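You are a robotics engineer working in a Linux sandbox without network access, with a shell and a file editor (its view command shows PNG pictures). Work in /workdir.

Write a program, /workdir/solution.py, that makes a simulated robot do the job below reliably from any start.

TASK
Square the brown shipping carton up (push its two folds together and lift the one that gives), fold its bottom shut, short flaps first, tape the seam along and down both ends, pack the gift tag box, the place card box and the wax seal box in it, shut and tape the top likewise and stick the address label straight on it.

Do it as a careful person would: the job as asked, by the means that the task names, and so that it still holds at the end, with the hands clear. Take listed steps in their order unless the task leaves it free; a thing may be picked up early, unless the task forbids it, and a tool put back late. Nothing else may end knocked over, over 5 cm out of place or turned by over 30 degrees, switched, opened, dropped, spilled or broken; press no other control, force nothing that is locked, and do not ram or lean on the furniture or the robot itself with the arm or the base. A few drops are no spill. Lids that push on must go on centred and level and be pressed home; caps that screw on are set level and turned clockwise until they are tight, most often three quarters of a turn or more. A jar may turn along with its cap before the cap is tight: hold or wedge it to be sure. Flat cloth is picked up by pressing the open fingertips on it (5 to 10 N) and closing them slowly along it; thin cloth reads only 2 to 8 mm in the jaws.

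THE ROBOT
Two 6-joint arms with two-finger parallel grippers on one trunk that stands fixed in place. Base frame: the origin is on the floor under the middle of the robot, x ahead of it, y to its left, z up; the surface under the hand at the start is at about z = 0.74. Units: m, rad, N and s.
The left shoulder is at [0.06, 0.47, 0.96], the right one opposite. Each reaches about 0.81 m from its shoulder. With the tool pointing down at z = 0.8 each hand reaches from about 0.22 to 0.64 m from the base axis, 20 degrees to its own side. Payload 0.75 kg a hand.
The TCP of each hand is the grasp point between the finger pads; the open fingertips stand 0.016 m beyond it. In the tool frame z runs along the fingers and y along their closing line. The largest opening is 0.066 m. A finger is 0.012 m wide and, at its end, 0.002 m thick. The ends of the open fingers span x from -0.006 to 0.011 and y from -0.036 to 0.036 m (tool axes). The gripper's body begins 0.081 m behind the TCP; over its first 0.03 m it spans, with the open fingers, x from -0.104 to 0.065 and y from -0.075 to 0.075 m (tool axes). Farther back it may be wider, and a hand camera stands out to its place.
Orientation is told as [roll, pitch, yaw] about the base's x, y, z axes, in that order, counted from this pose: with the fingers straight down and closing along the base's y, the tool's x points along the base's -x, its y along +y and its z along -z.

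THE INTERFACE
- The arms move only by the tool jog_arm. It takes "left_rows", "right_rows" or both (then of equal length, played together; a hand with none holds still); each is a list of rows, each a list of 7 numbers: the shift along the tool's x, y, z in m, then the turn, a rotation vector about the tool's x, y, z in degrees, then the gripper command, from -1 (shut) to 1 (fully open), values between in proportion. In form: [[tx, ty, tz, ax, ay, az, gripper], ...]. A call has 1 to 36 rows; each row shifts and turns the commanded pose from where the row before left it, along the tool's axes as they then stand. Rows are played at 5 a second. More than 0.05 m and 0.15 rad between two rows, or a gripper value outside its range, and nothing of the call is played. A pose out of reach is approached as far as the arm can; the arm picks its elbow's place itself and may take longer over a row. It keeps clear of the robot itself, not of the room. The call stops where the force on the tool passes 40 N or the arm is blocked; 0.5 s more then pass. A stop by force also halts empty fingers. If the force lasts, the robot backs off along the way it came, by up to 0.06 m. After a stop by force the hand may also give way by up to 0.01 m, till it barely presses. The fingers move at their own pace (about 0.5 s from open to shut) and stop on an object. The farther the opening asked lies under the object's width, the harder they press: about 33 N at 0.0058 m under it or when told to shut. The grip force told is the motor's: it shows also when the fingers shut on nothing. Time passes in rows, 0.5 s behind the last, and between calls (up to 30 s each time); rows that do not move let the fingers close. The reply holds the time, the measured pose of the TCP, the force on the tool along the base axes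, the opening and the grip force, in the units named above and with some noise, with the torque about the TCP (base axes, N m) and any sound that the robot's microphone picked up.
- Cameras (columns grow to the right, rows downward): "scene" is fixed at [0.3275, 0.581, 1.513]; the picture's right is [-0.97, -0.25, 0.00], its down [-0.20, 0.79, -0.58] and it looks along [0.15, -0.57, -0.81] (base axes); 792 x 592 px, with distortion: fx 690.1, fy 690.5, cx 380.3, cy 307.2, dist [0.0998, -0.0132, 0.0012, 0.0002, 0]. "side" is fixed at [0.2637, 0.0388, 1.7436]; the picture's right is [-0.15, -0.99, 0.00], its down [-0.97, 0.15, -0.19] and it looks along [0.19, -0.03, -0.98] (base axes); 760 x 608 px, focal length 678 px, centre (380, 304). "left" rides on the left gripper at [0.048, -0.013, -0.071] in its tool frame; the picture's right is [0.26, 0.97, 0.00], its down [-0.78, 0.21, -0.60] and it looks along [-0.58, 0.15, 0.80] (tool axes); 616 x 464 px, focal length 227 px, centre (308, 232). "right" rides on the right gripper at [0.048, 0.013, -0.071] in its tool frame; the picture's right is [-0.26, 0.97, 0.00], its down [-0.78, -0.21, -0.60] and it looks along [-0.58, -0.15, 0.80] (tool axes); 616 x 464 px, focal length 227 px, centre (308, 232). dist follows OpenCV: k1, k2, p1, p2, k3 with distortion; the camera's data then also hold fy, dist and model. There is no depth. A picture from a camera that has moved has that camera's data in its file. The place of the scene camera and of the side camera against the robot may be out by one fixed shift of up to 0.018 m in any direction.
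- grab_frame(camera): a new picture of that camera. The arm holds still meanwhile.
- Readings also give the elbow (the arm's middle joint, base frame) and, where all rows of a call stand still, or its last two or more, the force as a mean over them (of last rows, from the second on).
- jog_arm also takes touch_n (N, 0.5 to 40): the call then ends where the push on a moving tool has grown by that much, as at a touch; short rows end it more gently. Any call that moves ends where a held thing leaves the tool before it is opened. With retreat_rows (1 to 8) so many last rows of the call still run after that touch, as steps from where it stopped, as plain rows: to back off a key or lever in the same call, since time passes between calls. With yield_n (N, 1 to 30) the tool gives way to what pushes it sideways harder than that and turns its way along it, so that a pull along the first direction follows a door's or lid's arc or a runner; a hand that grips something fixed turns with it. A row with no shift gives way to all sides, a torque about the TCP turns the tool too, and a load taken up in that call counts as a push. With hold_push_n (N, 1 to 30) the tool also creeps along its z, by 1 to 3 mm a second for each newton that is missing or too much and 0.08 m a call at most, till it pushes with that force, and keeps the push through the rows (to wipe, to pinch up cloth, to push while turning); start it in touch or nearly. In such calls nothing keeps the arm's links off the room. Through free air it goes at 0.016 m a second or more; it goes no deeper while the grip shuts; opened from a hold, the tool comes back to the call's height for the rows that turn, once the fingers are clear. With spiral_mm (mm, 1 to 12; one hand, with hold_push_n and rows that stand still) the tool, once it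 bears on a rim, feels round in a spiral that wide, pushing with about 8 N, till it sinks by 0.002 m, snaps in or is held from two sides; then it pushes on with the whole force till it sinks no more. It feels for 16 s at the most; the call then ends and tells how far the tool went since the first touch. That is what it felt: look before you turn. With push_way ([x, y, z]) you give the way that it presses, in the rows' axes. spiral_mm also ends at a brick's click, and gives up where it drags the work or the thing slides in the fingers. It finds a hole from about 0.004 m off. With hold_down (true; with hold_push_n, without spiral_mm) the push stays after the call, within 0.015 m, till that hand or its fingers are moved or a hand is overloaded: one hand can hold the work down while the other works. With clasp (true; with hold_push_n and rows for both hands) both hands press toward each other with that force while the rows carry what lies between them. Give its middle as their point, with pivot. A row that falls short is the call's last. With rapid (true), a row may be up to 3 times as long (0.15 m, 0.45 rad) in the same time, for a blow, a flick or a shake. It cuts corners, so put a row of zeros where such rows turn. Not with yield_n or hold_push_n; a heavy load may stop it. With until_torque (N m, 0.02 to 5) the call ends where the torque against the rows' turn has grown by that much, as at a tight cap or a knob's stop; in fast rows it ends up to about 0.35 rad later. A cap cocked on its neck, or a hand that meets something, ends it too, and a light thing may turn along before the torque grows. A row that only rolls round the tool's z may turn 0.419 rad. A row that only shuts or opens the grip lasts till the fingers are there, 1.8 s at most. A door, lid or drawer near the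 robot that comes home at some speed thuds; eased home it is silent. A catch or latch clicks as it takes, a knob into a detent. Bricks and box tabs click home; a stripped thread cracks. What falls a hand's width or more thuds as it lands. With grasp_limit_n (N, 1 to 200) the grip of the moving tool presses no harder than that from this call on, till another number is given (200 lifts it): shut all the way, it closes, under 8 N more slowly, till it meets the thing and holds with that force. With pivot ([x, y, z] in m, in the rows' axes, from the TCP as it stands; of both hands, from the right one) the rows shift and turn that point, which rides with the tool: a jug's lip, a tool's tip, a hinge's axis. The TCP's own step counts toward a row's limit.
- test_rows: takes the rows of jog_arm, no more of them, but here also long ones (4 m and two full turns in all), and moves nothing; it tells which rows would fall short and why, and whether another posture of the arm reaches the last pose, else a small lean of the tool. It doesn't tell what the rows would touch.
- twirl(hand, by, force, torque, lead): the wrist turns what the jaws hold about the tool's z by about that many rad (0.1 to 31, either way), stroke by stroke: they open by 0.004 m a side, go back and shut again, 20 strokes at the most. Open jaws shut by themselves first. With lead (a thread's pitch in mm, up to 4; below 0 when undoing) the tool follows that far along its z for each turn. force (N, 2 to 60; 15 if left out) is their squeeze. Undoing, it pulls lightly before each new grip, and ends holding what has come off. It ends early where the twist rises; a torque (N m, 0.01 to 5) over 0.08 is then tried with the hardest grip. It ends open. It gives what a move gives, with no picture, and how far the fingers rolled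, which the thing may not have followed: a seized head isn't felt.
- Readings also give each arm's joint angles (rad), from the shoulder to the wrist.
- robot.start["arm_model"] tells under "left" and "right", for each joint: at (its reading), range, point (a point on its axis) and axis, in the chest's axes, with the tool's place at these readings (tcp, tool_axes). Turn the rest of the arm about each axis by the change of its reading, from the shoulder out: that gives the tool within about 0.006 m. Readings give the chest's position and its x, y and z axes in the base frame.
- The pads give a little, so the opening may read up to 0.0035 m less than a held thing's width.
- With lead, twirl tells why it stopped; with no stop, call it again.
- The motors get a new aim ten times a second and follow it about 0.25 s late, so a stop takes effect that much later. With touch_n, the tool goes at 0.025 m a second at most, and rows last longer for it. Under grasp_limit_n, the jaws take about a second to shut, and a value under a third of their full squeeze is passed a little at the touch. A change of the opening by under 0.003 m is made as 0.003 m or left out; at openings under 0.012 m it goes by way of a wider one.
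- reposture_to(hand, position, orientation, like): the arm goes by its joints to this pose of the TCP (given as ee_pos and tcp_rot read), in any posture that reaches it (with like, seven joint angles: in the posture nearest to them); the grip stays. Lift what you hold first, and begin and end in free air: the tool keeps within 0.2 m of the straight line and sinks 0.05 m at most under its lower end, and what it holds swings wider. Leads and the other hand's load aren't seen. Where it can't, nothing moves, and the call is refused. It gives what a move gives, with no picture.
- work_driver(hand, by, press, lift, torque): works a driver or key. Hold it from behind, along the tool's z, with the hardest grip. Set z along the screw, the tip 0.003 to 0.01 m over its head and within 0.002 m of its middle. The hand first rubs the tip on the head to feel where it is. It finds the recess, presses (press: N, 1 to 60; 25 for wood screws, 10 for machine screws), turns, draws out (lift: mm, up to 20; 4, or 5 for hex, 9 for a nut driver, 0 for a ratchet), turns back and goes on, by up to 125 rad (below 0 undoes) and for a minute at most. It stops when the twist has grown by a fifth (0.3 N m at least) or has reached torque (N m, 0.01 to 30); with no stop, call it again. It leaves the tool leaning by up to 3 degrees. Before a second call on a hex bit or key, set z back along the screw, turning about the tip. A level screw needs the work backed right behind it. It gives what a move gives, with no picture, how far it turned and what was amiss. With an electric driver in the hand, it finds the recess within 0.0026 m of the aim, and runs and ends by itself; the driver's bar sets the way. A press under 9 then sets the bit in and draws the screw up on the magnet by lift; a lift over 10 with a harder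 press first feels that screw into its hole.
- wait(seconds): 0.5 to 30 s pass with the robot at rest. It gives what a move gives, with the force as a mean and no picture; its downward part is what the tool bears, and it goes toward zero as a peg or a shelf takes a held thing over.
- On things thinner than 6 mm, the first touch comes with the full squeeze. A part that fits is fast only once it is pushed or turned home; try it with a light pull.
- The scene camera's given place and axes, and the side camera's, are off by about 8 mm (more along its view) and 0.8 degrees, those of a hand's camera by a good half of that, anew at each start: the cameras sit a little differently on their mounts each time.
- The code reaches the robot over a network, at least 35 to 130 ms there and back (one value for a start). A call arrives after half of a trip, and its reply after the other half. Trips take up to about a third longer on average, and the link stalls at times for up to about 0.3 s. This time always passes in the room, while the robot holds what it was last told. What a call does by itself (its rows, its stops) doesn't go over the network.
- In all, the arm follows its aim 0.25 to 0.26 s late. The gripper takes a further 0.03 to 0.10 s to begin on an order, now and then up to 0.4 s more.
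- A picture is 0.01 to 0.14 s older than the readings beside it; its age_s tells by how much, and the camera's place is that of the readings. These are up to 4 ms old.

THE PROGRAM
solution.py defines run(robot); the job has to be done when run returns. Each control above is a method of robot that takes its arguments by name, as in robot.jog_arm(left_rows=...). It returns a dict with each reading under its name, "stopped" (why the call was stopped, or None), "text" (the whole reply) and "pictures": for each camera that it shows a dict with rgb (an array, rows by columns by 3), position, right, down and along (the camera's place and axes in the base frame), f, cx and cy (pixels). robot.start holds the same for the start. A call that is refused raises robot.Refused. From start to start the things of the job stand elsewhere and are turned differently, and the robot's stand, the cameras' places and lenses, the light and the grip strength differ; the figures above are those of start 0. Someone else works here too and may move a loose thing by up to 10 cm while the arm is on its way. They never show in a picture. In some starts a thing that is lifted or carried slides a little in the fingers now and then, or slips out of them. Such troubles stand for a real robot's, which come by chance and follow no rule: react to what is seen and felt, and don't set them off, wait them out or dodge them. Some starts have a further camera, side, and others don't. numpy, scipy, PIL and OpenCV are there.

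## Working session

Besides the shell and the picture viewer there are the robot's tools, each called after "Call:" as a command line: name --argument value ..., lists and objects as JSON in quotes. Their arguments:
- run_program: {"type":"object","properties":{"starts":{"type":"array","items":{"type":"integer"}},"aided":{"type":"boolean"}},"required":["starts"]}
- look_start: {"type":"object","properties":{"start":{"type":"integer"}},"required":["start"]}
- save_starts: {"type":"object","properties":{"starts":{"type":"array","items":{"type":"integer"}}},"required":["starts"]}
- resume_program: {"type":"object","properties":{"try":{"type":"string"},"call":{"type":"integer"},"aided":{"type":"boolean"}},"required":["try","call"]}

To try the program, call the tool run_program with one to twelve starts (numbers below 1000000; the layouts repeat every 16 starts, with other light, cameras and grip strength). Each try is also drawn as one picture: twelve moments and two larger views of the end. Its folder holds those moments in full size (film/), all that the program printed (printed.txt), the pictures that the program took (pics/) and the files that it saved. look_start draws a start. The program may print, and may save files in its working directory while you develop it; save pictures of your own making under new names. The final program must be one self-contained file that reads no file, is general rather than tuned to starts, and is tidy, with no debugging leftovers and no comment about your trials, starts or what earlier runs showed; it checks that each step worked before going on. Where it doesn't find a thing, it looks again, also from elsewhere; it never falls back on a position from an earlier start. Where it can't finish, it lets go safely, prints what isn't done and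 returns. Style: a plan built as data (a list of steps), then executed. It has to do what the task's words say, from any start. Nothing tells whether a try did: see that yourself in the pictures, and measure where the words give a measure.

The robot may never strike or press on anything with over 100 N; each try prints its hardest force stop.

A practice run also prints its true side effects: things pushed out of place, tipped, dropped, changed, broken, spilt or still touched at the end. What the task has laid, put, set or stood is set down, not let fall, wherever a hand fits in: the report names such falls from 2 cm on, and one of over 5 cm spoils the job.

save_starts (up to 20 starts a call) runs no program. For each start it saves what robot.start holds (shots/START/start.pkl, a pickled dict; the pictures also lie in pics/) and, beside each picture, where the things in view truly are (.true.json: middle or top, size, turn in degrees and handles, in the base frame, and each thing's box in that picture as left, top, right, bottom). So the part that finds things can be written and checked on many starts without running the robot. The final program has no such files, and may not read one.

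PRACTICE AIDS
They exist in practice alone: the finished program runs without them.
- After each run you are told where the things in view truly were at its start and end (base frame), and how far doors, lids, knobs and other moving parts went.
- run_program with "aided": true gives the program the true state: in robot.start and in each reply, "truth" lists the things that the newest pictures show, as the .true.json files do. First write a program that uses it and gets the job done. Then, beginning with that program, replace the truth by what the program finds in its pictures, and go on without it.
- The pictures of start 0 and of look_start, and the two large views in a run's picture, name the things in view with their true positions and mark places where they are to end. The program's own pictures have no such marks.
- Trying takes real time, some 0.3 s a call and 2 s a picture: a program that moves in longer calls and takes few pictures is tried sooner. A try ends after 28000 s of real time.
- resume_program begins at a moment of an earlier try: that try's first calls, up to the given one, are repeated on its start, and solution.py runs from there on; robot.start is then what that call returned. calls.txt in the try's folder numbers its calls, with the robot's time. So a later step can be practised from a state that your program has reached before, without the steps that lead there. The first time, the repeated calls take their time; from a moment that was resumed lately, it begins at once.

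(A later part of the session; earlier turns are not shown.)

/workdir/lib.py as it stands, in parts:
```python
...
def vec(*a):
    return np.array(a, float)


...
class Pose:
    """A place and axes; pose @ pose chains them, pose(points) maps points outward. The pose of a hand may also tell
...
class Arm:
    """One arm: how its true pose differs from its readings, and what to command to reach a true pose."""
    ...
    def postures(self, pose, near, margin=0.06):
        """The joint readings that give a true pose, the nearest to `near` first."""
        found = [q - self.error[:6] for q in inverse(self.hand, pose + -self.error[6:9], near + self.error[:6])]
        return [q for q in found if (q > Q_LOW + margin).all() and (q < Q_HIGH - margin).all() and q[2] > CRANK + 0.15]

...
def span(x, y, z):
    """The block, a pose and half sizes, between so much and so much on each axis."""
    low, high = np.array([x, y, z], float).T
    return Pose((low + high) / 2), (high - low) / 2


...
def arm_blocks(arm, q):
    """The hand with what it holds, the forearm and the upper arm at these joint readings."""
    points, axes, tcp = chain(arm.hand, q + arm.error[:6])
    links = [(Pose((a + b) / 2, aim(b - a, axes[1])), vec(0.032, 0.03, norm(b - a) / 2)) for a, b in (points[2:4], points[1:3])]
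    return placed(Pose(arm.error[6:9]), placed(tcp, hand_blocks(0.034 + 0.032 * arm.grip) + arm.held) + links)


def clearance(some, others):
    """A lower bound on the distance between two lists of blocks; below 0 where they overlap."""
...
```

```bash
cd /workdir && cat src/z_dev.py src/b_vis.py; cat e.py; cat mk; cat ed.py
```

```text
# ---- dev harness
import os, sys, pickle, time
np.set_printoptions(precision=4, suppress=True, linewidth=200)
LOG=[]; TRUTH={}; NCALL=[0]
def short(n): return n.replace('brown shipping carton','C').replace(' ','_')
class Spy:
    def __init__(s,robot): s._r=robot; s.start=robot.start; s.Refused=robot.Refused; s.rig=None; s.note(robot.start)
    def note(s,rep):
        for t in rep.get('truth',[]): TRUTH[short(t['name'])]=dict(t,call=NCALL[0])
    def __getattr__(s,name):
        def f(**kw):
            rep=getattr(s._r,name)(**kw); NCALL[0]+=1; s.note(rep)
            if rep['stopped']: print(f'[{NCALL[0]}] STOP',rep['stopped'][:110])
            extra=[l for l in rep['text'].split('\n') if not l.startswith(('stops so far','t:','left_','right_','chest','left joints','right joints','stopped','taken'))]
            if extra: print(f'[{NCALL[0]}]   >>',extra)
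            LOG.append(dict(n=NCALL[0],name=name,state=state(s.rig) if s.rig else None,kw={k:v for k,v in kw.items() if not k.endswith('_rows')},hands=[k[:-5] for k in kw if k.endswith('_rows')],
                rep={k:v for k,v in rep.items() if k!='pictures'},
                cams={k:{a:b for a,b in c.items() if a!='rgb'} for k,c in rep.get('pictures',{}).items()},
                arms={h:dict(aim=a.aim.copy(),trend=a.trend.copy(),bias=a.bias.copy(),cmd=(a.command.p,a.command.R),err=a.error.copy(),load=a.load,push=a.push.copy()) for h,a in s.rig.arms.items()} if s.rig else None))
            for k,c in rep.get('pictures',{}).items():
                os.makedirs('im',exist_ok=True); cv2.imwrite(f'im/{NCALL[0]:03d}_{k}.png',np.asarray(c['rgb'])[...,::-1])
            return rep
        return f
def plain(o):
    if isinstance(o,Arm): return {'@':'ArmRef','hand':o.hand}
    if type(o).__name__ in globals() and hasattr(o,'__dict__'): return {'@':type(o).__name__,**{k:plain(v) for k,v in o.__dict__.items()}}
    if isinstance(o,dict): return {k:plain(v) for k,v in o.items()}
    if isinstance(o,(list,tuple)): return type(o)(plain(v) for v in o)
    return o
def unplain(o,rig=None):
    if isinstance(o,dict):
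        if o.get('@')=='ArmRef': return rig.arms[o['hand']]
        if '@' in o:
            x=object.__new__(globals()[o['@']]); x.__dict__.update({k:unplain(v,rig) for k,v in o.items() if k!='@'}); return x
        return {k:unplain(v,rig) for k,v in o.items()}
    if isinstance(o,(list,tuple)): return type(o)(unplain(v,rig) for v in o)
    return o
def state(rig):
    return pickle.loads(pickle.dumps(dict(n=NCALL[0],truth=TRUTH,arms={h:plain(a.__dict__) for h,a in rig.arms.items()},rig=plain({k:v for k,v in rig.__dict__.items() if k not in('robot','reply','arms','left','right')}))))
def checkpoint(rig,name):
    pickle.dump(state(rig),open(f'ck_{name}.pkl','wb')); print(f'== checkpoint {name} call {NCALL[0]} t={rig.reply.get("t")}')
def restore(robot,path):
    if isinstance(path,tuple):
        import glob
        d=glob.glob(f'/workdir/runs/{path[0]:03d}_'+(f'start{path[2]}' if len(path)>2 else '*'))[0]; e=[e for e in pickle.load(open(d+'/log.pkl','rb')) if e['n']==path[1]][0]
        st=e.get('state')
        if st is None:
            st=pickle.load(open(sorted(glob.glob(d+'/ck_*.pkl'))[0],'rb')); st['n']=e['n']
            for h,a in e['arms'].items(): st['arms'][h].update(aim=a['aim'],trend=a['trend'],bias=a['bias'],command=plain(Pose(*a['cmd'])),push=a['push'],load=a['load'])
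    else: st=pickle.load(open(path,'rb'))
    rig=object.__new__(Cell); rig.things={}; rig.doubted=set(); rig.robot=robot; rig.arms={}; rig.reply=robot.start if robot else {}
    for h,d in st['arms'].items():
        a=object.__new__(Arm); a.point=TIP; a.held=[]; a.adrift=a.pinching=False; a.carried=a.grasp=a.lifted=None; a.hold=Pose(); a.__dict__.update(unplain(d)); rig.arms[h]=a
    rig.left,rig.right=rig.arms['left'],rig.arms['right']; rig.__dict__.update(unplain(st['rig'],rig)); NCALL[0]=st['n']; TRUTH.update(st['truth'])
    if robot and 'left_ee_pos' in robot.start and robot.start.get('t'):
        for a in rig.arms.values(): a.read(robot.start)
    return rig
def say(rig,tag,*arms):
    for a in arms or rig.arms.values():
        p,g=a.pose,a.goal
        print(f"[{NCALL[0]} t={rig.reply['t']}] {tag} {a.hand[0]} tip{np.round(p(TIP),3)} e{np.round((p(TIP)-g(TIP))*1e3,1)} r{np.round(deg(rotvec(p.R@g.R.T)),1)} F{a.force} gap{a.opening}")
def tcarton(tag=''):
    c=TRUTH.get('C_inside'); n=max(v['call'] for v in TRUTH.values())
    print('   ',tag,c['top'],c['yaw'],' '.join(f"{k[2:].replace('_flap','').replace('_bottom','B').replace('_top','T').replace('_wall','W')}={v['now']:.0f}" for k,v in sorted(TRUTH.items()) if 'now' in v and v['call']>=n-1))
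def draw(view,blocks,col=(255,0,0),k=1,im=None):
    if im is None: im=cv2.resize(view.rgb[...,::-1],None,fx=k,fy=k,interpolation=cv2.INTER_CUBIC)
    for pose,half in blocks:
        P=pose(CORNERS*half)
        if view.depth(P).min()<0.005: continue
        uv=np.int32(((view.project(P)+0.5)*k-0.5)*16)
        for i in range(8):
            for j in range(i):
                if np.sum(CORNERS[i]!=CORNERS[j])==1: cv2.line(im,tuple(uv[i]),tuple(uv[j]),col,1,cv2.LINE_AA,4)
    return im
def crop(view,im,centre,size,k=1,out=480):
    uv=(view.project(centre)+0.5)*k; r=size/2*view.f[0]/view.depth(centre)*k
    M=np.array([[out/2/r,0,out/2-uv[0]*out/2/r],[0,out/2/r,out/2-uv[1]*out/2/r]])
    return cv2.warpAffine(im,M,(out,out),flags=cv2.INTER_CUBIC)
def snap(rig,*names):
    return [rig.look(n) for n in names or rig.fixed]
def runplan(cell,first=0,last=99,tries=2):
    for k,(text,step,*args) in enumerate(PLAN):
        if not first<=k<=last: continue
        print(f'--- {k} {text} [call {NCALL[0]} t={cell.reply.get("t")}]'); pickle.dump(state(cell),open(f'ck_{k}.pkl','wb'))
        for n in range(tries):
            try: step(cell,*args); break
            except (Trouble,cell.robot.Refused) as e:
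                import traceback; print(f'[{NCALL[0]}] TROUBLE {e} @'+'<'.join(f'{f.name}:{f.lineno}' for f in traceback.extract_tb(sys.exc_info()[2])[:0:-1][:4]))
                if n==tries-1: return False
                with suppress(Trouble,cell.robot.Refused): cell.recover()
    print(f'--- end [call {NCALL[0]} t={cell.reply.get("t")}]'); pickle.dump(state(cell),open(f'ck_end.pkl','wb'))
    if last>=99: leave(cell)
    return True
def brief(t): return cs(t) if isinstance(t,Carton) else f'{t.name} {np.round(t.pose.p,4)} {deg(t.x[2]):.1f}'
def logged(owner,name,f):
    g=getattr(owner,name) if owner else globals()[name]
    def h(*a,**k):
        r=g(*a,**k); print(f'[{NCALL[0]}]   {name}',f(r,*a)); return r
    setattr(owner,name,h) if owner else globals().__setitem__(name,h)
def trace_on():
    g=Thing.fitted; last=[0]
    def fit(*a,**k): r=g(*a,**k); last[0]=r[1]; (a[0].name=='label') and print(f'[{NCALL[0]}]   label',np.round((a[0].pose.inv()@r[0].pose).p*1e3),round(deg(a[0].pose.gap(r[0].pose)[1]),1),round(r[1],2)); return r
    Thing.fitted=fit
    logged(Cell,'spot',lambda r,c,v,g,*a: f'{brief(r[0])} s={r[1]:.2f} d={np.round((r[0].x[:2]-g[0].x[:2])*1e3)}')
    logged(Cell,'check_hold',lambda r,c,a: f'{np.round(a.hold.p,4)} {np.round(deg(rotvec(a.hold.R@(GUN_HOLD if a.carried=="tape gun" else box_hold(a.carried)).R.T)),1)} gap {a.opening} s={last[0]:.2f}')
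    logged(None,'best_site',lambda r,*a: f'{np.round(r[0].x[:2],3)} {deg(r[0].x[2]):.0f} gain {r[1]:.1f}')
    logged(None,'tape_shares',lambda r,*a: f'{np.round(r,2)} tails {tails(*a)}'); logged(None,"seen_inside",lambda r,*a: r)
    logged(None,'gun_legs',lambda r,*a: f'askew {r[1]:.1f}')
def run(robot):
    sys.stdout=open('out.txt','w',buffering=1)
    spy=Spy(robot)
    rig=restore(spy,RESUME) if RESUME else Cell(spy)
    spy.rig=rig
    try: main(rig)
    except Exception as e:
        import traceback; traceback.print_exc(file=sys.stdout)
    finally: pickle.dump(LOG,open('log.pkl','wb'))
RESUME=None
def ortho(view,origin,a,b,ra,rb,k=3000,grid=0.01):
    A=np.arange(ra[0],ra[1],1/k); B=np.arange(rb[1],rb[0],-1/k)
    P=origin+A[None,:,None]*a+B[:,None,None]*b
    uv=view.project(P).astype(np.float32); im=cv2.remap(np.ascontiguousarray(view.rgb[...,::-1]),uv[...,0],uv[...,1],cv2.INTER_CUBIC)
    if grid:
        ov=im.copy()
        for t in np.arange(np.ceil(ra[0]/grid),ra[1]/grid):
            x=int((t*grid-ra[0])*k); cv2.line(ov,(x,0),(x,im.shape[0]),(255,0,0) if t%5 else (0,0,255),1)
            if t%2==0: cv2.putText(im,f'{t*grid*1000:.0f}',(x-12,12),0,0.4,(0,0,255)); cv2.putText(ov,f'{t*grid*1000:.0f}',(x-12,12),0,0.4,(0,0,255))
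        for t in np.arange(np.ceil(rb[0]/grid),rb[1]/grid):
            y=int((rb[1]-t*grid)*k); cv2.line(ov,(0,y),(im.shape[1],y),(255,0,0) if t%5 else (0,0,255),1)
            if t%2==0: cv2.putText(im,f'{t*grid*1000:.0f}',(0,y+4),0,0.4,(0,0,255)); cv2.putText(ov,f'{t*grid*1000:.0f}',(0,y+4),0,0.4,(0,0,255))
        im=cv2.addWeighted(im,0.7,ov,0.3,0)
    return im

SHOTS=[]
def shot(rig,name,centre,size=0.2,tag='',out=380,flip=False):
    v=rig.look(name); im=crop(v,np.ascontiguousarray(v.rgb[...,::-1]),np.asarray(centre,float),size,1,out)
    if flip: im=np.ascontiguousarray(im[::-1,::-1])
    cv2.putText(im,f'{NCALL[0]} {tag}',(4,16),0,0.5,(0,0,255),2); SHOTS.append(im)
    S=SHOTS+[np.zeros_like(im)]*(-len(SHOTS)%4); cv2.imwrite('shots.png',np.vstack([np.hstack(S[i:i+4]) for i in range(0,len(S),4)])); return v
def lying(x): return level(x)+CARD*EZ
def tilt(d,t): return d*np.sin(rad(t))-EZ*np.cos(rad(t))
def show(views,blocks,centre,size=0.45,tag='',out=380):
    for v in views:
        im=crop(v,draw(v,blocks,k=2),np.asarray(centre,float),size,2,out)
        cv2.putText(im,f'{NCALL[0]} {tag}',(4,16),0,0.5,(0,0,255),2); SHOTS.append(im)
    S=SHOTS+[np.zeros_like(im)]*(-len(SHOTS)%4); cv2.imwrite('shots.png',np.vstack([np.hstack(S[i:i+4]) for i in range(0,len(S),4)]))
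def cs(c): return f'{c.stance} {np.round(c.x[:2],4)} {np.round(deg(c.x[2:]),1)}'
def keep(views,name): pickle.dump([plain({k:v for k,v in dict(name=w.name,rgb=w.rgb,f=w.f,c=w.c,dist=w.dist,pose=w.pose,white=w.white).items()}) for w in views],open(f'views_{name}.pkl','wb'))
def kept(path):
    out=[]
    for d in unplain(pickle.load(open(path,'rb'))): out.append(View(d['name'],dict(rgb=d['rgb'],f=d['f'][0],fy=d['f'][1],cx=d['c'][0],cy=d['c'][1],dist=d['dist']),d['pose'],d['white']))
    return out

def gun_err(cell,tag,c=None,off=vec(0.0055,-0.003,0)):
    g=TRUTH['red_tape_gun']; L=cell.left; P=L.pose@GUN_HOLD.inv(); c=c or cell.carton
    h=vec(*g['handles'][0])-g['centre']; a=lambda v: deg(np.arctan2(v[2],-v@c.u)); d=a(h)-a(P.R@vec(-0.0934,-0.0173,0))
    roller=vec(*g['centre'])+off+P.R@rot(-rad(d)*EZ)@vec(0.1375,-0.0505,0); loc=lambda p: np.round(c.level.R.T@(p-c.top)*1e3).astype(int)
    print(f'[{NCALL[0]}] {tag} lean',round(a(-P.R[:,0])),'+',round(d,1),'roller',loc(P(ROLLER)),loc(roller),'skew',round(g['yaw']-deg(c.x[2])),'F',np.round(c.level.R.T@L.force),'gap',L.opening,'C',TRUTH['C']['centre'][:2],TRUTH['C']['yaw'])
def qs(q): return np.round(deg(q)).astype(int)
def tails(carton,views):
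    out=[]
    for k in (1,-1):
        F=[v for v in views if unit(v.pose.p-carton.top-k*END*carton.u)@(k*carton.u)>0.25]
        out.append(max([sum(agreement([v],is_tape,np.array([carton.top+k*END*carton.u-d*EZ for d in np.arange(0.005,0.08,0.01)]))>0.5)*10 for v in F],default=-1))
    return [int(x) for x in out]
def replay(run,start,last,count=4):
    """The cell and its views as they were at the picture calls that end with call `last`."""
    d=f'/workdir/runs/{run:03d}_start{start}'; L={e['n']:e for e in pickle.load(open(d+'/log.pkl','rb'))}; cell=restore(None,(run,last,start))
    class R:
        def grab_frame(s,camera):
            n=max(n for n in L if n<=last and L[n]['name']=='grab_frame' and camera in L[n]['cams'])
            return dict(pictures={camera:dict(L[n]['cams'][camera],rgb=cv2.imread(f'{d}/im/{n:03d}_{camera}.png')[...,::-1].copy())})
    cell.robot=R(); return cell
# ---------------------------------------------------------------- pictures

def camera_pose(picture):
    axes = np.column_stack([picture["right"], picture["down"], picture["along"]])
    return Pose(picture["position"], Rotation.from_matrix(axes).as_matrix())


class View:
    """A picture with its camera. Its features are log brightness, log green/red and log green/blue."""

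    def __init__(self, name, picture, pose, white=(5.45, 0, 0.02)):
        self.name, self.pose, self.rgb = name, pose, np.asarray(picture["rgb"])
        self.f = vec(picture["f"], picture.get("fy", picture["f"]))
        self.c = vec(picture["cx"], picture["cy"])
        self.dist = picture.get("dist")
        self.size = vec(*self.rgb.shape[1::-1])
        self.hidden = np.zeros(self.rgb.shape[:2], np.uint8)
        self.log = log = np.log(cv2.GaussianBlur(self.rgb.astype(np.float32), (0, 0), 0.6) + 12)
        self.feat = np.dstack([log.mean(2), log[..., 1] - log[..., 0], log[..., 1] - log[..., 2]])
        self.balance(white)

    def balance(self, white):
        """Stacks the features, counted from those of the bare table, on the picture's own colours."""
        self.white, self.maps = white, {}
        self.stack = np.dstack([self.feat - np.float32(white), np.exp(self.log)])

    def depth(self, points):
        return (np.asarray(points) - self.pose.p) @ self.pose.R[:, 2]

    def project(self, points, pose=None):
        pose = pose or self.pose
        X = (np.asarray(points, float) - pose.p) @ pose.R
        xy = X[..., :2] / np.maximum(X[..., 2:], 1e-3)
        if self.dist is not None:
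            k1, k2, p1, p2, k3 = self.dist
            x, y = xy[..., 0], xy[..., 1]
            r2 = np.minimum(x * x + y * y, 2.0)
            k = 1 + r2 * (k1 + r2 * (k2 + r2 * k3))
            xy = np.stack([x * k + 2 * p1 * x * y + p2 * (r2 + 2 * x * x),
                           y * k + p1 * (r2 + 2 * y * y) + 2 * p2 * x * y], -1)
        return xy * self.f + self.c

    def inside(self, uv, margin=2):
        return ((uv > margin) & (uv < self.size - 1 - margin)).all(-1)

    def cover(self, solid, mask):
        """Paints a convex solid's shadow into a mask, and returns which of its corners go round it."""
        uv = np.float32(np.clip(self.project(solid), -4000, 4000))
        hull = cv2.convexHull(uv, returnPoints=False)[:, 0]
        cv2.fillConvexPoly(mask, np.int32(uv[hull] * 16), 1, shift=4)
        return hull

    def hide(self, solids):
        for solid in solids:
            if self.depth(solid).min() > -0.005:
                self.cover(solid, self.hidden)

    def behind(self, solids):
        """The same view with these solids marked as well."""
        view = copy(self)
        view.hidden, view.maps = self.hidden.copy(), {}
        view.hide(solids)
        return view

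    def sample(self, uv, image=None):
        image = self.feat if image is None else image
        flat = uv.reshape(-1, 2).astype(np.float32)
        grid = np.vstack([flat, np.zeros((1000 - len(flat) % 1000, 2), np.float32)]).reshape(-1, 1000, 2)
        out = cv2.remap(image, grid[..., 0], grid[..., 1], cv2.INTER_LINEAR, borderMode=cv2.BORDER_REPLICATE)
        return out.reshape((-1,) + image.shape[2:])[:len(flat)].reshape(uv.shape[:-1] + image.shape[2:])

    def across(self, points, along, outward):
        """Where edge points lie in the picture, the edge's normal there, and pixels per metre along it."""
        uv = self.project(points)
        t = self.project(points + 1e-3 * along) - uv
        n = t[:, ::-1] * (-1, 1) / (norm(t, axis=1, keepdims=True) + 1e-12)
        k = ((self.project(points + 1e-3 * outward) - uv) * n).sum(1)
        return uv, n * np.where(k < 0, -1, 1)[:, None], np.abs(k) * 1e3

    def profile(self, uv, n, reach, image=None):
        """Half-pixel steps across an edge: the steps, what is seen there, and whether it is in the picture."""
        d = np.arange(-reach, reach + 0.01, 0.5)
        line = uv[:, None] + d[None, :, None] * n[:, None]
        t = (n[:, ::-1] * (-1.5, 1.5))[:, None]
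        return d, sum(self.sample(line + k * t, image) for k in (-1, 0, 1)) / 3, self.inside(line)


def peak(d, score):
    """Place and height of each row's highest score."""
    k = np.clip(score.argmax(1), 1, len(d) - 2)
    a, b, c = (score[np.arange(len(k)), k + j] for j in (-1, 0, 1))
    return d[k] + 0.5 * np.clip(0.5 * (a - c) / np.minimum(a - 2 * b + c, -1e-9), -1, 1), b * (b >= a) * (b >= c)


def along_lines(lines, step):
    """Points on (from, to, outward) lines, with the lines' directions and outward directions."""
    out = []
    for a, b, outward in lines:
        a, b = np.asarray(a, float), np.asarray(b, float)
        k = max(2, round(norm(b - a) / step))
        out.append([a + (b - a) * ((np.arange(k) + 0.5) / k)[:, None], np.tile(unit(b - a), (k, 1)),
                    np.tile(vec(*outward), (k, 1))])
    return [np.vstack(part) for part in zip(*out)]


def soften(r):
    """Residuals whose squares sum to a Cauchy loss."""
    return np.sign(r) * np.sqrt(np.log1p(r * r))


def table_grid(xs, ys, z):
    X, Y = np.meshgrid(xs, ys, indexing="ij")
    return np.stack([X, Y, np.full_like(X, z)], -1)


# ---------------------------------------------------------------- the cutting mat, as a ruler for all cameras

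MAT_HALF = vec(0.2, 0.22, 0)
MAT_RIM = along_lines([((k * 0.2, -0.22, 0), (k * 0.2, 0.22, 0), (k, 0, 0)) for k in (1, -1)]
                      + [((-0.2, k * 0.22, 0), (0.2, k * 0.22, 0), (0, k, 0)) for k in (1, -1)], 0.005)
MAT_GRID = along_lines([((x, -0.2, 0), (x, 0.2, 0), EX) for x in np.arange(-0.18, 0.18, 0.05)]
                       + [((-0.18, y, 0), (0.18, y, 0), EY) for y in np.arange(-0.2, 0.21, 0.05)], 0.01)


def find_mat(views):
    """Middle of the mat: the place that holds the most green and the least bare table."""
    grid = table_grid(np.arange(0.1, 1.0, 0.004), np.arange(-0.5, 0.5, 0.004), TABLE)
    score = np.zeros(grid.shape[:2], np.float32)
    for view in views:
        uv = view.project(grid)
        f = view.sample(uv)
        bare = (f[..., 0] > 4.9) & (np.abs(f[..., 1]) < 0.1) & (f[..., 2] < 0.15)
        score += ((f[..., 1] > 0.18) * 1.0 - bare) * view.inside(uv) / len(views)
    score = cv2.boxFilter(score, -1, (110, 100))
    return grid[np.unravel_index(score.argmax(), score.shape)] if score.max() > 0.08 else None


def mat_marks(view, mat, reach, grid):
    """Points of the mat's rim or grid lines, with where they are seen and the normal there."""
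    points, along, outward = MAT_GRID if grid else MAT_RIM
    points = points + mat
    uv, n, scale = view.across(points, along, outward)
    ok = view.inside(uv, 6 if grid else -reach) & (view.depth(points) > 0.03) & (scale > (300 if grid else 100))
    points, uv, n = points[ok], uv[ok], n[ok]
    if not len(points):
        return points, uv, n
    d, f, seen = view.profile(uv, n, reach + 3)
    if grid:
        a, mid, b = f[:, 2:-10], f[:, 6:-6], f[:, 10:-2]
        good = (np.minimum(a[..., 1], b[..., 1]) > 0.15) & (np.abs(a[..., 0] - b[..., 0]) < 0.12)
        score = (mid[..., 0] - 0.5 * (a[..., 0] + b[..., 0])) / 0.03
    else:
        a, b, light = f[:, :-12], f[:, 12:], np.exp(f[..., 0])
        good = ((a[..., 1] - b[..., 1] > 0.12) & (a[..., 1] > 0.1) & (b[..., 0] - a[..., 0] > 0.15)
                & (b[..., 2] < 0.17) & seen[:, :-12] & seen[:, 12:])
        score = (light[:, 7:-5] - light[:, 5:-7]) / 6
    off, height = peak(d[6:-6], score * good)
    return points[height > 1], (uv + off[:, None] * n)[height > 1], n[height > 1]


def table_white(view, mat):
    """The features of the bare table round the mat."""
    points = mat + MAT_RIM[0] + 0.015 * MAT_RIM[2]
    uv = view.project(points)
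    f = view.sample(uv)[view.inside(uv) & (view.depth(points) > 0.03)]
    f = f[(f[:, 0] > 4.6) & (np.abs(f[:, 1]) < 0.13) & (np.abs(f[:, 2]) < 0.16)]
    return np.median(f[f[:, 0] >= np.median(f[:, 0])], 0) if len(f) > 20 else view.white


def align_to_mat(view, mat, shift, turn, reaches):
    """Moves the view's camera so that the mat fits. Returns the fit's information matrix, or None."""
    given, x = view.pose, np.zeros(6)

    def moved(x):
        return Pose(given.p + x[:3], rot(x[3:]) @ given.R)

    def misses(x):
        return ((view.project(points, moved(x)) - uv) * n).sum(1)

    for reach in reaches:
        marks = [mat_marks(view, mat, reach, grid) for grid in ((False, True) if reach <= 3 else (False,))]
        points, uv, n = (np.vstack(part) for part in zip(*marks))
        if len(points) < 25:
            view.pose = given
            return None
        fit = least_squares(lambda x: np.r_[0.5 * soften(misses(x) / max(0.4, reach / 6)), x[:3] / shift, x[3:] / turn],
                            x, x_scale=[0.01] * 3 + [0.03] * 3, max_nfev=30)
        x = fit.x
        view.pose = moved(x)
    if np.mean(np.abs(misses(x)) < 0.7) < 0.85:
        view.pose = given
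        return None
    view.grid_marks = len(marks[-1][0])
    return fit.jac.T @ fit.jac


def main(cell):
    trace_on(); runplan(cell,tries=3)
#!/bin/bash
cd /workdir; cat src/[a-y]_*.py src/z_dev.py > lib.py; cat lib.py "$@" > solution.py; python3 -m py_compile solution.py
def sub(f,a,b):
    f='/workdir/src/'+f+'.py'; s=open(f).read(); assert s.count(a)==1,(f,a,s.count(a)); open(f,'w').write(s.replace(a,b))
def between(f,a,b,new):
    f='/workdir/src/'+f+'.py'; s=open(f).read(); i=s.index(a); j=s.index(b,i) if b else len(s); open(f,'w').write(s[:i]+new+s[j:])
```

```bash
cd /workdir && cat e83.py; python3 - <<'E'
import pickle,collections,re
P=pickle.load(open('runs/083_start4/probe.pkl','rb'))
print(len(P)); c=collections.Counter(re.sub(r'[-\d.]+','#',p[4])[:200] for p in P)
for k,v in c.most_common(): print(v,k)
print(P[0])
E
```

```text
def main(cell):
    a=cell.left; cell.sync(a,a.postures(tips_at(vec(0.3,0.36,0.97),aim(slant(EX,25),-EX)),vec(0,0,0,0,1.3,0))[0])
    rng=np.random.default_rng(0); out=[]
    for k in range(400):
        p=vec(rng.uniform(0.22,0.32),rng.uniform(0.3,0.55),rng.uniform(0.8,0.86)); opt=(rng.uniform(25,60),rng.uniform(-70,70),rng.choice((1,-1)))
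        T=tips_at(p,label_axes(heading(rad(rng.uniform(-25,25))),*opt)); qs_=a.postures(T,a.aim)
        if not qs_: continue
        s=a.command.inv()@T
        try: r=cell.robot._r.test_rows(left_rows=[[*map(float,s.p),*map(float,deg(rotvec(s.R))),1.0]]); t=r['text']
        except Exception as e: t='EXC '+str(e)
        out.append((p,opt,T.p,T.R,t))
    pickle.dump(out,open('probe.pkl','wb'))
348
97 every row is in reach
85 left hand would fall short: row # (row #: the arm would meet the robot's body; short by # m and # rad; no clear posture reaches the last pose from here; it does with the tool turned by [#, #, #] rad a
78 left hand would fall short: row # (row #: joint # at its end (# is at the shoulder); short by # m and # rad; another posture of the arm reaches the last pose)
34 left hand would fall short: row # (row #: joint # at its end (# is at the shoulder); short by # m and # rad; no clear posture reaches the last pose from here; it does with the tool turned by [#, #, #]
32 left hand would fall short: row # (row #: the arm would meet the robot's body; short by # m and # rad; no clear posture reaches the last pose from here)
9 left hand would fall short: row # (row #: the arm can't take that pose from this posture; short by # m and # rad; another posture of the arm reaches the last pose)
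6 left hand would fall short: row # (row #: joint # at its end (# is at the shoulder); short by # m and # rad; no clear posture reaches the last pose from here)
6 left hand would fall short: row # (row #: the arm can't take that pose from this posture; short by # m and # rad; no clear posture reaches the last pose from here; it does with the tool turned by [#, 
1 left hand would fall short: row # (row #: the arm can't take that pose from this posture; short by # m and # rad; no clear posture reaches the last pose from here)
(array([0.28369617, 0.36744668, 0.80245841]), (25.57846724349852, 43.85783348803814, np.int64(-1)), array([0.27678314, 0.37503884, 0.81536457]), array([[ 0.23084749,  0.89809218,  0.3743526 ],
       [ 0.74573886,  0.08381609, -0.66094509],
       [-0.62496639,  0.43174679, -0.65039351]]), 'left hand would fall short: row 1 (row 1: joint 6 at its end (1 is at the shoulder); short by 0.037 m and 0.332 rad; another posture of the arm reaches the last pose)')
```

```bash
cd /workdir && cat src/g_site.py src/k_fold.py; cat dry.py
```

```text
# ---------------------------------------------------------------- where the carton should be

REACH = 0.585                                           # how far from the shoulder a wrist works well
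DETOUR = 1.2                                            # what it costs to have the carton moved once more
FIELD_CORNER, FIELD_STEP = vec(0.1, -0.6, TABLE), 0.004


def lack(margin, wanted):
    """A cost that is 0 while a margin is as wide as wanted, and 1 when it is used up."""
    return np.maximum(0, 1 - margin / wanted) ** 2


def room_field(cell):
    """On a grid over the table: how far it is to the nearest thing other than the carton."""
    x, y, z = (low + np.arange(0, size, FIELD_STEP) for low, size in zip(FIELD_CORNER, (0.7, 1.2, 0.12)))
    field = np.inf
    for pose, half in cell.obstacles("carton"):
        beside = (np.abs((table_grid(x, y, TABLE) - pose.p) @ pose.R) - half)[..., :2].max(-1)
        field = np.minimum(field, np.maximum(beside[..., None], z - pose.p[2] - half[2]))
    return field


def site_costs(cell, carton, sites, hands=(), blocks=()):
    """How badly each site (x, y, yaw) suits some work, which is told for the carton where it is: the carton has to be on
    the table, the hands ([(arm, pose)]) at ease, and all of them and the further blocks clear of the other things."""
    turns = Rotation.from_euler("z", sites[:, 2:] - carton.x[2]).as_matrix()

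    def moved(points, which=slice(None)):
        return (np.reshape(points, (-1, 3)) - carton.x[:3] * (1, 1, 0)) @ turns[which].swapaxes(1, 2) + sites[which, None] * (1, 1, 0)

    cost = lack(moved(carton.feet())[..., 0].min(1) - cell.edge, 0.015)
    for arm in {arm for arm, _ in hands}:
        poses = [pose for other, pose in hands if other is arm]
        places, axes = moved([pose.p for pose in poses]) - arm.error[6:9], turns[:, None] @ [pose.R for pose in poses]
        cost += lack(REACH - norm(places - HAND * axes[..., 2] - shoulder(arm.hand), axis=-1).max(1), 0.02)
        cost += lack(arm.ease(solutions(arm.hand, places, axes) - arm.error[:6]).max(0).min(1) - 0.1, 0.12)
    blocks = [*carton.blocks(), *blocks]
    points = np.vstack([surface(blocks, 0.02), *corners(blocks), *(pose(hand_points()) for _, pose in hands)])
    points, room, field = points[points[:, 2] < TABLE + 0.11], np.full(len(sites), -0.03), room_field(cell)
    for some in np.array_split(np.flatnonzero(cost < cost.min() + 5), 20):
        room[some] = map_coordinates(field, (moved(points, some) - FIELD_CORNER).T / FIELD_STEP, order=0, mode="nearest").min(0)
    return cost + lack(room, 0.02) + 2 * lack(room, 0.007)


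def best_site(cell, carton, needs, wishes=()):
    """The carton at the best site, and how much better that is than where it is. The needs, and the wishes of later
    work, are functions that give the costs of sites."""
    axes = np.arange(cell.edge + 0.04, 0.6, 0.014), np.arange(-0.2, 0.26, 0.014), rad(np.arange(-105, -54, 5))
    sites = np.vstack([np.stack(np.meshgrid(*axes), -1).reshape(-1, 3), carton.x[:3]])
    costs = 2 * norm(sites[:, :2] - carton.x[:2], axis=1) + 0.5 * np.abs(wrap(sites[:, 2] - carton.x[2]))
    costs += sum(need(cell, carton, sites) for need in needs) + sum(np.minimum(DETOUR, wish(cell, carton, sites)) for wish in wishes)
    return carton.at(sites[costs.argmin()]), costs[-1] - costs.min()


def holding(*hands):
    """The need to keep these holds ((arm, pose)) on the carton."""
    return lambda cell, carton, sites: site_costs(cell, carton, sites, hands)


def slide(cell, arms, carton, site, lead=0.0, speed=0.05):
    """The hands, as they hold the carton, take it over the table to a site."""
    distance, turn = carton.level.gap(site.level)
    steps = np.linspace(0, 1, int(max(distance / 0.02, turn / 0.1)) + 2)[1:]
    paths = {arm: [carton.level.toward(site.level, t) @ carton.level.inv() @ arm.goal for t in steps] for arm in arms}
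    cell.move({arm: [pose.pushing(arm.push + lead * unit(path[-1].p - arm.goal.p)) for pose in path] for arm, path in paths.items()}, speed)
    cell.things["carton"] = site


def flap_holds(cell, carton):
    """For each hand that is to slide the open carton, the poses in which it may pinch a short flap by its free edge."""
    if carton.stance == "lying":
        up = carton.level.R @ vec(np.cos(carton.shear), 0, np.sin(carton.shear))
        point = carton.pose((-LENGTH / 2 - 0.001, 0.026 - HEIGHT / 2 - FLAP, 0.001)) + 0.105 * up
        return {cell.right: [tips_at(point, aim(carton.w * np.cos(rad(lean)) - up * np.sin(rad(lean)), roll * up))
                             for lean in (48, 38, 56) for roll in (-1, 1)]}
    flaps = {arm: carton.hinge(2 + arm.side) @ Pose(R=rot(carton.flaps[2 + arm.side] * EY)) for arm in (cell.left, cell.right)}
    return {arm: [tips_at(flap((FLAP - 0.022) * EZ), aim(carton.w * np.sin(rad(lean)) - flap.R[:, 2] * np.cos(rad(lean)), roll * carton.w))
                  for lean, roll in ((20, -1), (20, 1), (32, -1), (5, -1), (-12, -1))] for arm, flap in flaps.items()}


def bring(cell, need, *wishes):
    """If the open carton is badly placed for some work, takes it by its short flaps and slides it to a better site."""
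    carton = cell.carton
    if need(cell, carton, carton.x[None, :3])[0] < 0.6 * DETOUR:
        return carton
    holds = flap_holds(cell, carton)
    site, gain = best_site(cell, carton, [need, holding(*((arm, poses[0]) for arm, poses in holds.items()))], wishes)
    if gain < 0.6 * DETOUR:
        return carton
    ways, shift, arms = [], site.level @ carton.level.inv(), list(holds)
    for arm, poses in holds.items():
        arm.grip = grip_for(0.03)
        paths = [[backed(hold, 0.06) + 0.04 * EZ, backed(hold, 0.06), hold, shift @ hold, backed(shift @ hold, 0.05)] for hold in poses]
        ways.append(Way(arm, paths, cell.obstacles("carton") + cell.table))
    cell.approach("carton", *ways)
    cell.move({way.arm: way.path[2] for way in ways}, 0.06)
    cell.pinch(*arms)
    slide(cell, arms, cell.carton, site, 1.5)
    cell.move({arm: eased([arm.goal]) for arm in arms})
    cell.release(arms, 0.025)
    cell.move({arm: backed(arm.goal, 0.06) for arm in arms}, 0.1)
    return cell.locate(cell.carton)


# ---------------------------------------------------------------- folding an end shut

def on_flap(carton, k, angle, radius, shift, R, force=0.0, off=0.0, finger=0.0):
    """The pose that pushes on a standing carton's flap, folded so far, at that distance from its crease."""
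    hinge, t = carton.hinge(k), rad(angle)
    normal = hinge.R @ vec(-np.cos(t), 0, np.sin(t))
    point = hinge(radius * vec(np.sin(t), 0, np.cos(t))) + (CARD / 2 + off) * normal + shift
    return pressing(point, normal, R, finger).pushing(-force * normal)


def flap_path(carton, k, last, radius, shift, axes, force, finger=0.0):
    """From clear above a flap onto it, and round with it to the last angle; axes(angle) gives the hand's axes."""
    first = min(deg(carton.flaps[k]), last - 20)

    def at(angle, force=0.0, off=0.0):
        return on_flap(carton, k, angle, radius, shift, axes(angle), force, off, finger)

    angles = np.linspace(first, last, int((last - first) / 12) + 2)
    return [at(first, off=0.03) + 0.04 * EZ, at(first, off=0.018)] + [at(a, force * min(1, (a - first) / 45)) for a in angles]


def short_path(carton, arm, last, across):
    inward = arm.side * carton.u
    return flap_path(carton, 2 + arm.side, last, 0.05, across * carton.w, lambda a: aim(slant(inward, 50 - a / 8), -inward), 5)


def holding_path(carton, arm):
    """One open finger presses the short flap on its side down; then the hand rights itself, a finger on each flap."""
    inward, k, where = arm.side * carton.u, 2 + arm.side, 0.046 * carton.w

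    def axes(lean):
        return aim(rot(rad(10) * carton.u) @ slant(inward, lean), -carton.w)

    finger = -0.0345 * np.sign(axes(0)[:, 1] @ inward)
    path = flap_path(carton, k, 97, 0.0725, where, lambda a: axes(28), 3.5, finger)
    path += [on_flap(carton, k, 97, 0.0725, where, axes(lean), force, 0, finger) for lean, force in ((17, 3.5), (6, 7))]
    return path + [path[-1] + 0.015 * EZ, path[-1] + (0.1 * EZ - 0.04 * outward(arm, carton.top))]


def long_flap_hold(carton, arm, k, angle, lean=65, roll=-1):
    """The pose that pinches a long flap, folded so far, by its end on the hand's side."""
    inward, flap = arm.side * carton.u, carton.hinge(k) @ Pose(R=rot(rad(angle) * EY))
    z = inward * np.sin(rad(lean)) - flap.R[:, 2] * np.cos(rad(lean))
    return tips_at(flap(0.048 * EZ) - 0.08 * inward, aim(z, roll * flap.R[:, 2]))


def pinching_way(cell, arm, k):
    """The fingers take a long flap by its end, turn it about its crease and let it come back half way."""
    carton, paths, arm.grip = cell.carton, [], grip_for(0.03)
    angles = np.linspace(min(deg(carton.flaps[k]), 50), 78, 9)
    for how in ((65, -1), (65, 1), (75, -1), (75, 1)):
        start, *poses = (long_flap_hold(carton, arm, k, angle, *how) for angle in (*angles, 68, 58, 48))
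        pushing = [pose.pushing(-(3 + angle / 25) * EZ) for pose, angle in zip(poses, angles[1:])]
        paths.append([backed(start, 0.045) + 0.03 * EZ, backed(start, 0.045), start] + pushing + poses[-3:])
    return Way(arm, paths, cell.obstacles("carton"))


def folding_costs(cell, carton, sites, holder, helper):
    """The costs of shutting an end with one hand as the holder of the short flaps."""
    hands = [(holder, pose) for pose in holding_path(carton, holder)[-3:-1]]
    hands += [(arm, pose) for arm in (holder, helper) for pose in short_path(carton, arm, 100, 0)[1::5]]
    hands += [(arm, long_flap_hold(carton, arm, k, angle)) for arm, k in ((helper, 0), (holder, 2)) for angle in (0, 78)]
    return site_costs(cell, carton, sites, hands)


def closing_costs(cell, carton, sites):
    return np.minimum(folding_costs(cell, carton, sites, cell.left, cell.right), folding_costs(cell, carton, sites, cell.right, cell.left))


def fold_states(carton):
    return [carton.folded(*angles) for angles in ((0, 57, 0, 57), (42, 88, 42, 88), (42, 88, 0, 88), (0, 0, 0, 0))]


def fold_short_flaps(cell):
    """Both hands fold the short flaps in together. They spring back half way."""
    carton = cell.known("carton", *fold_states(cell.carton))
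    if carton.flaps[1::2].min() > rad(40):
        return
    carton = bring(cell, closing_costs, taping_costs)
    cell.left.grip = cell.right.grip = -1.0
    ways = [Way(arm, [short_path(carton, arm, 100, 0)]) for arm in (cell.left, cell.right)]
    cell.approach("carton", *ways)
    cell.move({way.arm: way.path[2:] for way in ways}, 0.1)
    cell.call("wait", seconds=3)
    cell.move({way.arm: eased(way.path[:-4:-1]) + [way.path[-3] + (0.06 * EZ - 0.02 * way.arm.side * carton.u)] for way in ways}, 0.12)
    cell.things["carton"] = cell.carton.folded(0, 57, 0, 57)
    if cell.locate(*fold_states(cell.carton)[::3]).flaps[1::2].min() < rad(40):
        raise Trouble("the short flaps have not stayed folded")


def hold_short_flaps(cell, holder, helper):
    """Both hands press the short flaps down, and the holder takes both over. Returns the path by which it is to leave."""
    carton, holder.grip, helper.grip = cell.carton, 1.0, -1.0
    hold, press = Way(holder, [holding_path(carton, holder)]), Way(helper, [short_path(carton, helper, 93, -0.02)])
    cell.approach("carton", hold, press)
    cell.move({holder: hold.path[2:-4], helper: press.path[2:]}, 0.08)
    cell.move({holder: hold.path[-4:-2]}, 0.05)
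    cell.move({helper: [helper.goal + 0.01 * EZ, helper.goal + (0.07 * EZ - 0.06 * helper.side * carton.u)]}, 0.1)
    return hold.path[-2:]


def turn_long_flap(cell, way, last):
    cell.move({way.arm: way.path[2]}, 0.08)
    cell.pinch(way.arm)
    cell.move({way.arm: way.path[3:last]}, 0.1)


def fold_long_flaps(cell):
    """One hand holds the short flaps down while the other folds the near long flap over them; then it folds the far flap.
    With both flaps in their fingers, the hands slide the carton to a better site for taping if there is need."""
    carton, arms = cell.known("carton", *fold_states(cell.carton)), (cell.left, cell.right)
    holder, helper = min(arms, arms[::-1], key=lambda pair: folding_costs(cell, carton, carton.x[None, :3], *pair)[0])
    if carton.flaps[1::2].min() < rad(80) or carton.flaps[0] < rad(25):
        leaving = hold_short_flaps(cell, holder, helper)
        near = pinching_way(cell, helper, 0)
        cell.begin(near)
        turn_long_flap(cell, near, -3)
        cell.move({holder: leaving}, 0.1)
    else:
        near = pinching_way(cell, helper, 0)
        cell.approach("carton", near)
        turn_long_flap(cell, near, -3)
    cell.things["carton"] = cell.carton.folded(78, 88, deg(cell.carton.flaps[2]), 88)
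    far = pinching_way(cell, holder, 2)
    cell.begin(far)
    turn_long_flap(cell, far, 5)
    cell.move({helper: near.path[-3:], holder: far.path[5:-3]}, 0.1)
    cell.call("wait", seconds=6)
    cell.move({holder: far.path[-3:]}, 0.1)
    carton = cell.things["carton"] = cell.carton.folded(42, 88, 42, 88)
    site, gain = best_site(cell, carton, [taping_costs, holding(*((arm, arm.goal) for arm in arms))])
    if gain > 0.6:
        slide(cell, arms, carton, site, 2)
    cell.release(arms, 0.02)
    cell.move({arm: backed(arm.goal, 0.05) for arm in arms}, 0.1)
    flaps = cell.locate(cell.carton, *fold_states(cell.carton)[::2]).flaps
    if flaps[::2].min() < rad(25) or flaps[1::2].min() < rad(78):
        raise Trouble("the long flaps have not stayed over the short ones")


# kinematic dry run of the whole plan on saved layouts: arms reach their aim exactly, perception returns what is expected
import sys,os,io,pickle,time
import lib
from lib import *
from functools import partial
W=pickle.load(open(os.environ.get('W','/workdir/worlds16.pkl'),'rb')); START=pickle.load(open('/workdir/shots/15/start.pkl','rb'))
class Refused(Exception): pass
class Fake:
    start=START; Refused=Refused; t=0
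    def rep(s):
        r=dict(stopped=None,text='',t=round(s.t,1),heard='')
        for h,a in s.cell.arms.items():
            p=forward(h,a.aim); r[h+'_ee_pos']=p.p; r[h+'_tcp_rot']=Rotation.from_matrix(p.R@DOWN).as_euler('xyz')
            r[h+'_joint angles']=np.insert(a.aim,2,0); r[h+'_finger_gap']=s.width; r[h+'_wrist_force']=[0,0,0]
        return r
    def jog_arm(s,**k): s.t+=0.6+0.2*len(k.get('left_rows') or k.get('right_rows')); return s.rep()
    def wait(s,seconds): s.t+=seconds; return s.rep()
    def reposture_to(s,**k): return s.rep()
class Dry(Cell):
    def look(s,n): s.pics+=1
    def views(s,*n): s.pics+=len(n) or 4; return [0]
    def spot(s,views,guesses,within=0): return guesses[0],0.9
    def approach(s,name,*ways):
        if name in KINDS: s.robot.width=KINDS[name].width
        s.target=name; super().approach(name,*ways)
    def begin(s,*ways):
        s.free=True; super().begin(*ways); s.free=False
    def play(s,tracks,**o):
        n=max(len(t) for t in tracks.values()); fixed=s.obstacles('carton','board',s.target)
        for k in list(range(0,n,3))+[n-1]:
            qs={a:(tracks[a][min(k,len(tracks[a])-1)][0] if a in tracks else a.aim) for a in s.arms.values()}; B={a:arm_blocks(a,q) for a,q in qs.items()}
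            for a in tracks:
                q=qs[a]; note(s,'q3'+a.hand[0],deg(q[2])); note(s,'lim',deg(min((q-Q_LOW).min(),(Q_HIGH-q).min()))); note(s,'table',1e3*clearance(B[a][8:12],s.table)); note(s,'body',1e3*clearance(B[a][:-1],fixed[:1])); note(s,'obst',1e3*clearance(B[a],fixed[1:]),lambda:who(a,B[a],{n:t.blocks() for n,t in s.things.items() if n not in('carton','board',s.target,a.carried)}|dict(leaf=fixed[1:2])))
                if a.carried=='tape gun' and not s.taping: note(s,'guncart',1e3*clearance(B[a],s.carton.blocks()))
                if getattr(s,'free',0) and a.carried!='tape gun' and k>2: note(s,'touch',1e3*clearance(B[a],s.carton.blocks()),lambda:who(a,B[a],{f'c{j}':[b] for j,b in enumerate(s.carton.blocks())}))
            note(s,'arms',1e3*clearance(B[s.left],B[s.right]),lambda:who(s.left,B[s.left],{f'r{j}':[b] for j,b in enumerate(B[s.right])}))
        super().play(tracks,**o)
def who(a,B,T):
    n=min(T,key=lambda n:clearance(B,T[n])); return f'{a.hand[0]}{np.argmin([clearance([b],T[n]) for b in B])}/{n[:5]}'
def note(s,k,v,f=None):
    if k=='obst' and v<4 and f and f().startswith('l9/tape'): return
    if v<s.low.get(k,1e9):
        s.low[k]=v
        if v<WARN[k]:
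            fr=sys._getframe(1)
            while fr.f_code.co_name in('play','glide','move','swing','stay','travel','begin','approach','settle','gl','watch','locate','sync','grip','pinch','release'): last=fr.f_code.co_name; fr=fr.f_back
            s.who[k]=f'[{f() if f else ""} {last}:{fr.f_lineno}]'
Carton.fitted=lambda s,*a:(s,0.9); Thing.fitted=lambda s,*a:(s,0.9)
lib.seen_inside=lambda *a:True; lib.tape_shares=lambda *a:(1,1,1); lib.agreement=lambda *a:np.ones(1)
for f in ('slide',):
    def wrapd(f,g):
        def h(cell,*a,**k): cell.tags.append(f if f=='slide' else f'push{a[1]:.2f}'); return g(cell,*a,**k)
        return h
    setattr(lib,f,wrapd(f,getattr(lib,f)))
_gl=lib.gun_legs
def gl(c,a,h): r=_gl(c,a,h); note(CELL[0],'-askew',-r[1]*10); return r
lib.gun_legs=gl; CELL=[None]
_hw=lib.holder_way
def hw(c,legs):
    c.taping=True; w,p=_hw(c,legs); K=c.carton; d=K.x[:2]-shoulder('left')[:2]; T=w.arm.trace(w.path,w.q)
    passing=[b for q,_ in legs["over"][-3:]+legs["start"][::2] for b in arm_blocks(c.left,q)]
    c.tags.append(f'd{norm(d):.2f}a{deg(np.arctan2(d[1],d[0])-K.x[2]):.0f}k{-c.low["-askew"]/10:.1f} H{p}q3={deg(min(q[2] for q in T)):.0f}r{1e3*clearance(passing,arm_blocks(w.arm,T[-2])):.0f}'); return w,p
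lib.holder_way=hw
Dry.taping=False
_rt=lib.run_tape
def rt(c):
    _rt(c); c.taping=False
lib.run_tape=rt
WARN=dict(guncart=5,touch=5,table=4,q3l=41,q3r=41,lim=6,body=3,obst=4,arms=0); WARN['-askew']=-15
def dry(s,verbose):
    w=W[s]; robot=Fake(); robot.width=0; cell=robot.cell=CELL[0]=Dry(robot); cell.mat=w['mat']; cell.pics=0; cell.target=None
    for a in cell.arms.values(): a.aim=a.q=parked(a); a.command=forward(a.hand,a.aim)
    cell.things={n:Carton('lying',x) if n=='carton' else Thing(n).at(x) for n,x in w.items() if n!='mat'}
    b=np.array([w[n] for n in BOXES]); cell.things['board']=Thing('board').at(np.r_[b[:,:2].mean(0),b[0,2]])
    out=[]; t=time.time()
    for k,(text,step,*args) in list(enumerate(PLAN+[('leave',leave)]))[2:]:
        cell.low={}; cell.who={}; cell.tags=[]; err=None
        try: step(cell,*args)
        except Trouble as e:
            import traceback; err=f'{e} @'+'<'.join(f'{f.name}:{f.lineno}' for f in traceback.extract_tb(sys.exc_info()[2])[:0:-1][:4])
        bad=' '.join(f'{n}={v:.0f}{cell.who.get(n,"")}' for n,v in cell.low.items() if v<WARN[n] or verbose)
        c=cell.carton.x; where=f'({c[0]:.2f},{c[1]:.2f},{deg(c[2]):.0f})' if cell.tags or step is roll_up else ''
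        if bad or err or where: out.append(f'{k}:{step.__name__[:10]}{where}{"".join("+"+t for t in cell.tags)} {bad}'+(f' FAIL {err}' if err else ''))
        if err: break
    return f'#{s} t={robot.t:.0f} p={cell.pics} cpu={time.time()-t:.0f} '+(' | ' if not verbose else '\n').join(out)
if __name__=='__main__':
    from multiprocessing import Pool
    S=[int(a) for a in sys.argv[1:] if a[0]!='-'] or list(W)
    with Pool(2) as p:
        for r in p.imap(partial(dry,verbose='-v' in sys.argv),S): print(r,flush=True)
```

```bash
cd /workdir && ./mk e.py && cat > pb.py <<'E'
from lib import *
import re
P=pickle.load(open('runs/083_start4/probe.pkl','rb'))
START=pickle.load(open('/workdir/shots/15/start.pkl','rb'))
a=Arm('left',START); a.grip=1.0
D=[]
for p,opt,Tp,TR,t in P:
    T=Pose(Tp,TR); qs_=a.postures(T,vec(0,0,0,0,1.3,0),0.0)
    if not qs_: continue
    ok='every row' in t or 'another posture' in t
    if not ok and 'body' not in t: continue
    D.append((ok,arm_blocks(a,qs_[0]),T,qs_[0],t))
print(len(D),sum(d[0] for d in D))
slab=[span((-0.2,0.18),(-0.6,0.6),(0.5,0.83))]
cs_=np.array([clearance(d[1][:-1],slab) for d in D]); ok=np.array([d[0] for d in D])
print('slab: ok min',np.sort(cs_[ok])[:5],'bad',np.percentile(cs_[~ok],[0,25,50,75,100]))
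best=[]
for x1 in np.arange(0.08,0.2,0.01):
  for hy in (0.04,0.06,0.08,0.1,0.12):
    for z1 in (0.86,0.89,0.92,0.95,0.98,1.01,1.04):
        B=[span((-0.1,x1),(0.47-hy,0.47+hy),(0.8,z1))]
        c=np.minimum(cs_,[clearance(d[1][:12],B) for d in D])
        best.append((np.sum((c<0)==ok),np.sum((c>=0)&~ok),round(x1,2),hy,z1))
best.sort(); print(best[:15])
E
time OMP_NUM_THREADS=1 python3 pb.py
```

```text
301 184
slab: ok min [-0.0238 -0.0192 -0.0178 -0.0119 -0.009 ] bad [-0.0776 -0.0366 -0.0198 -0.0092  0.0264]
[(np.int64(25), np.int64(0), np.float64(0.16), 0.06, 0.89), (np.int64(25), np.int64(2), np.float64(0.16), 0.04, 0.89), (np.int64(27), np.int64(2), np.float64(0.15), 0.06, 0.89), (np.int64(27), np.int64(4), np.float64(0.15), 0.04, 0.89), (np.int64(28), np.int64(2), np.float64(0.15), 0.08, 0.89), (np.int64(29), np.int64(2), np.float64(0.15), 0.1, 0.89), (np.int64(29), np.int64(2), np.float64(0.17), 0.06, 0.86), (np.int64(30), np.int64(0), np.float64(0.16), 0.08, 0.89), (np.int64(30), np.int64(2), np.float64(0.15), 0.12, 0.89), (np.int64(30), np.int64(6), np.float64(0.17), 0.04, 0.86), (np.int64(30), np.int64(7), np.float64(0.14), 0.06, 0.89), (np.int64(30), np.int64(7), np.float64(0.14), 0.08, 0.89), (np.int64(30), np.int64(7), np.float64(0.14), 0.1, 0.89), (np.int64(31), np.int64(4), np.float64(0.13), 0.04, 0.98), (np.int64(31), np.int64(4), np.float64(0.15), 0.04, 0.92)]
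real	0m15.027s
user	0m14.513s
sys	0m0.118s
```

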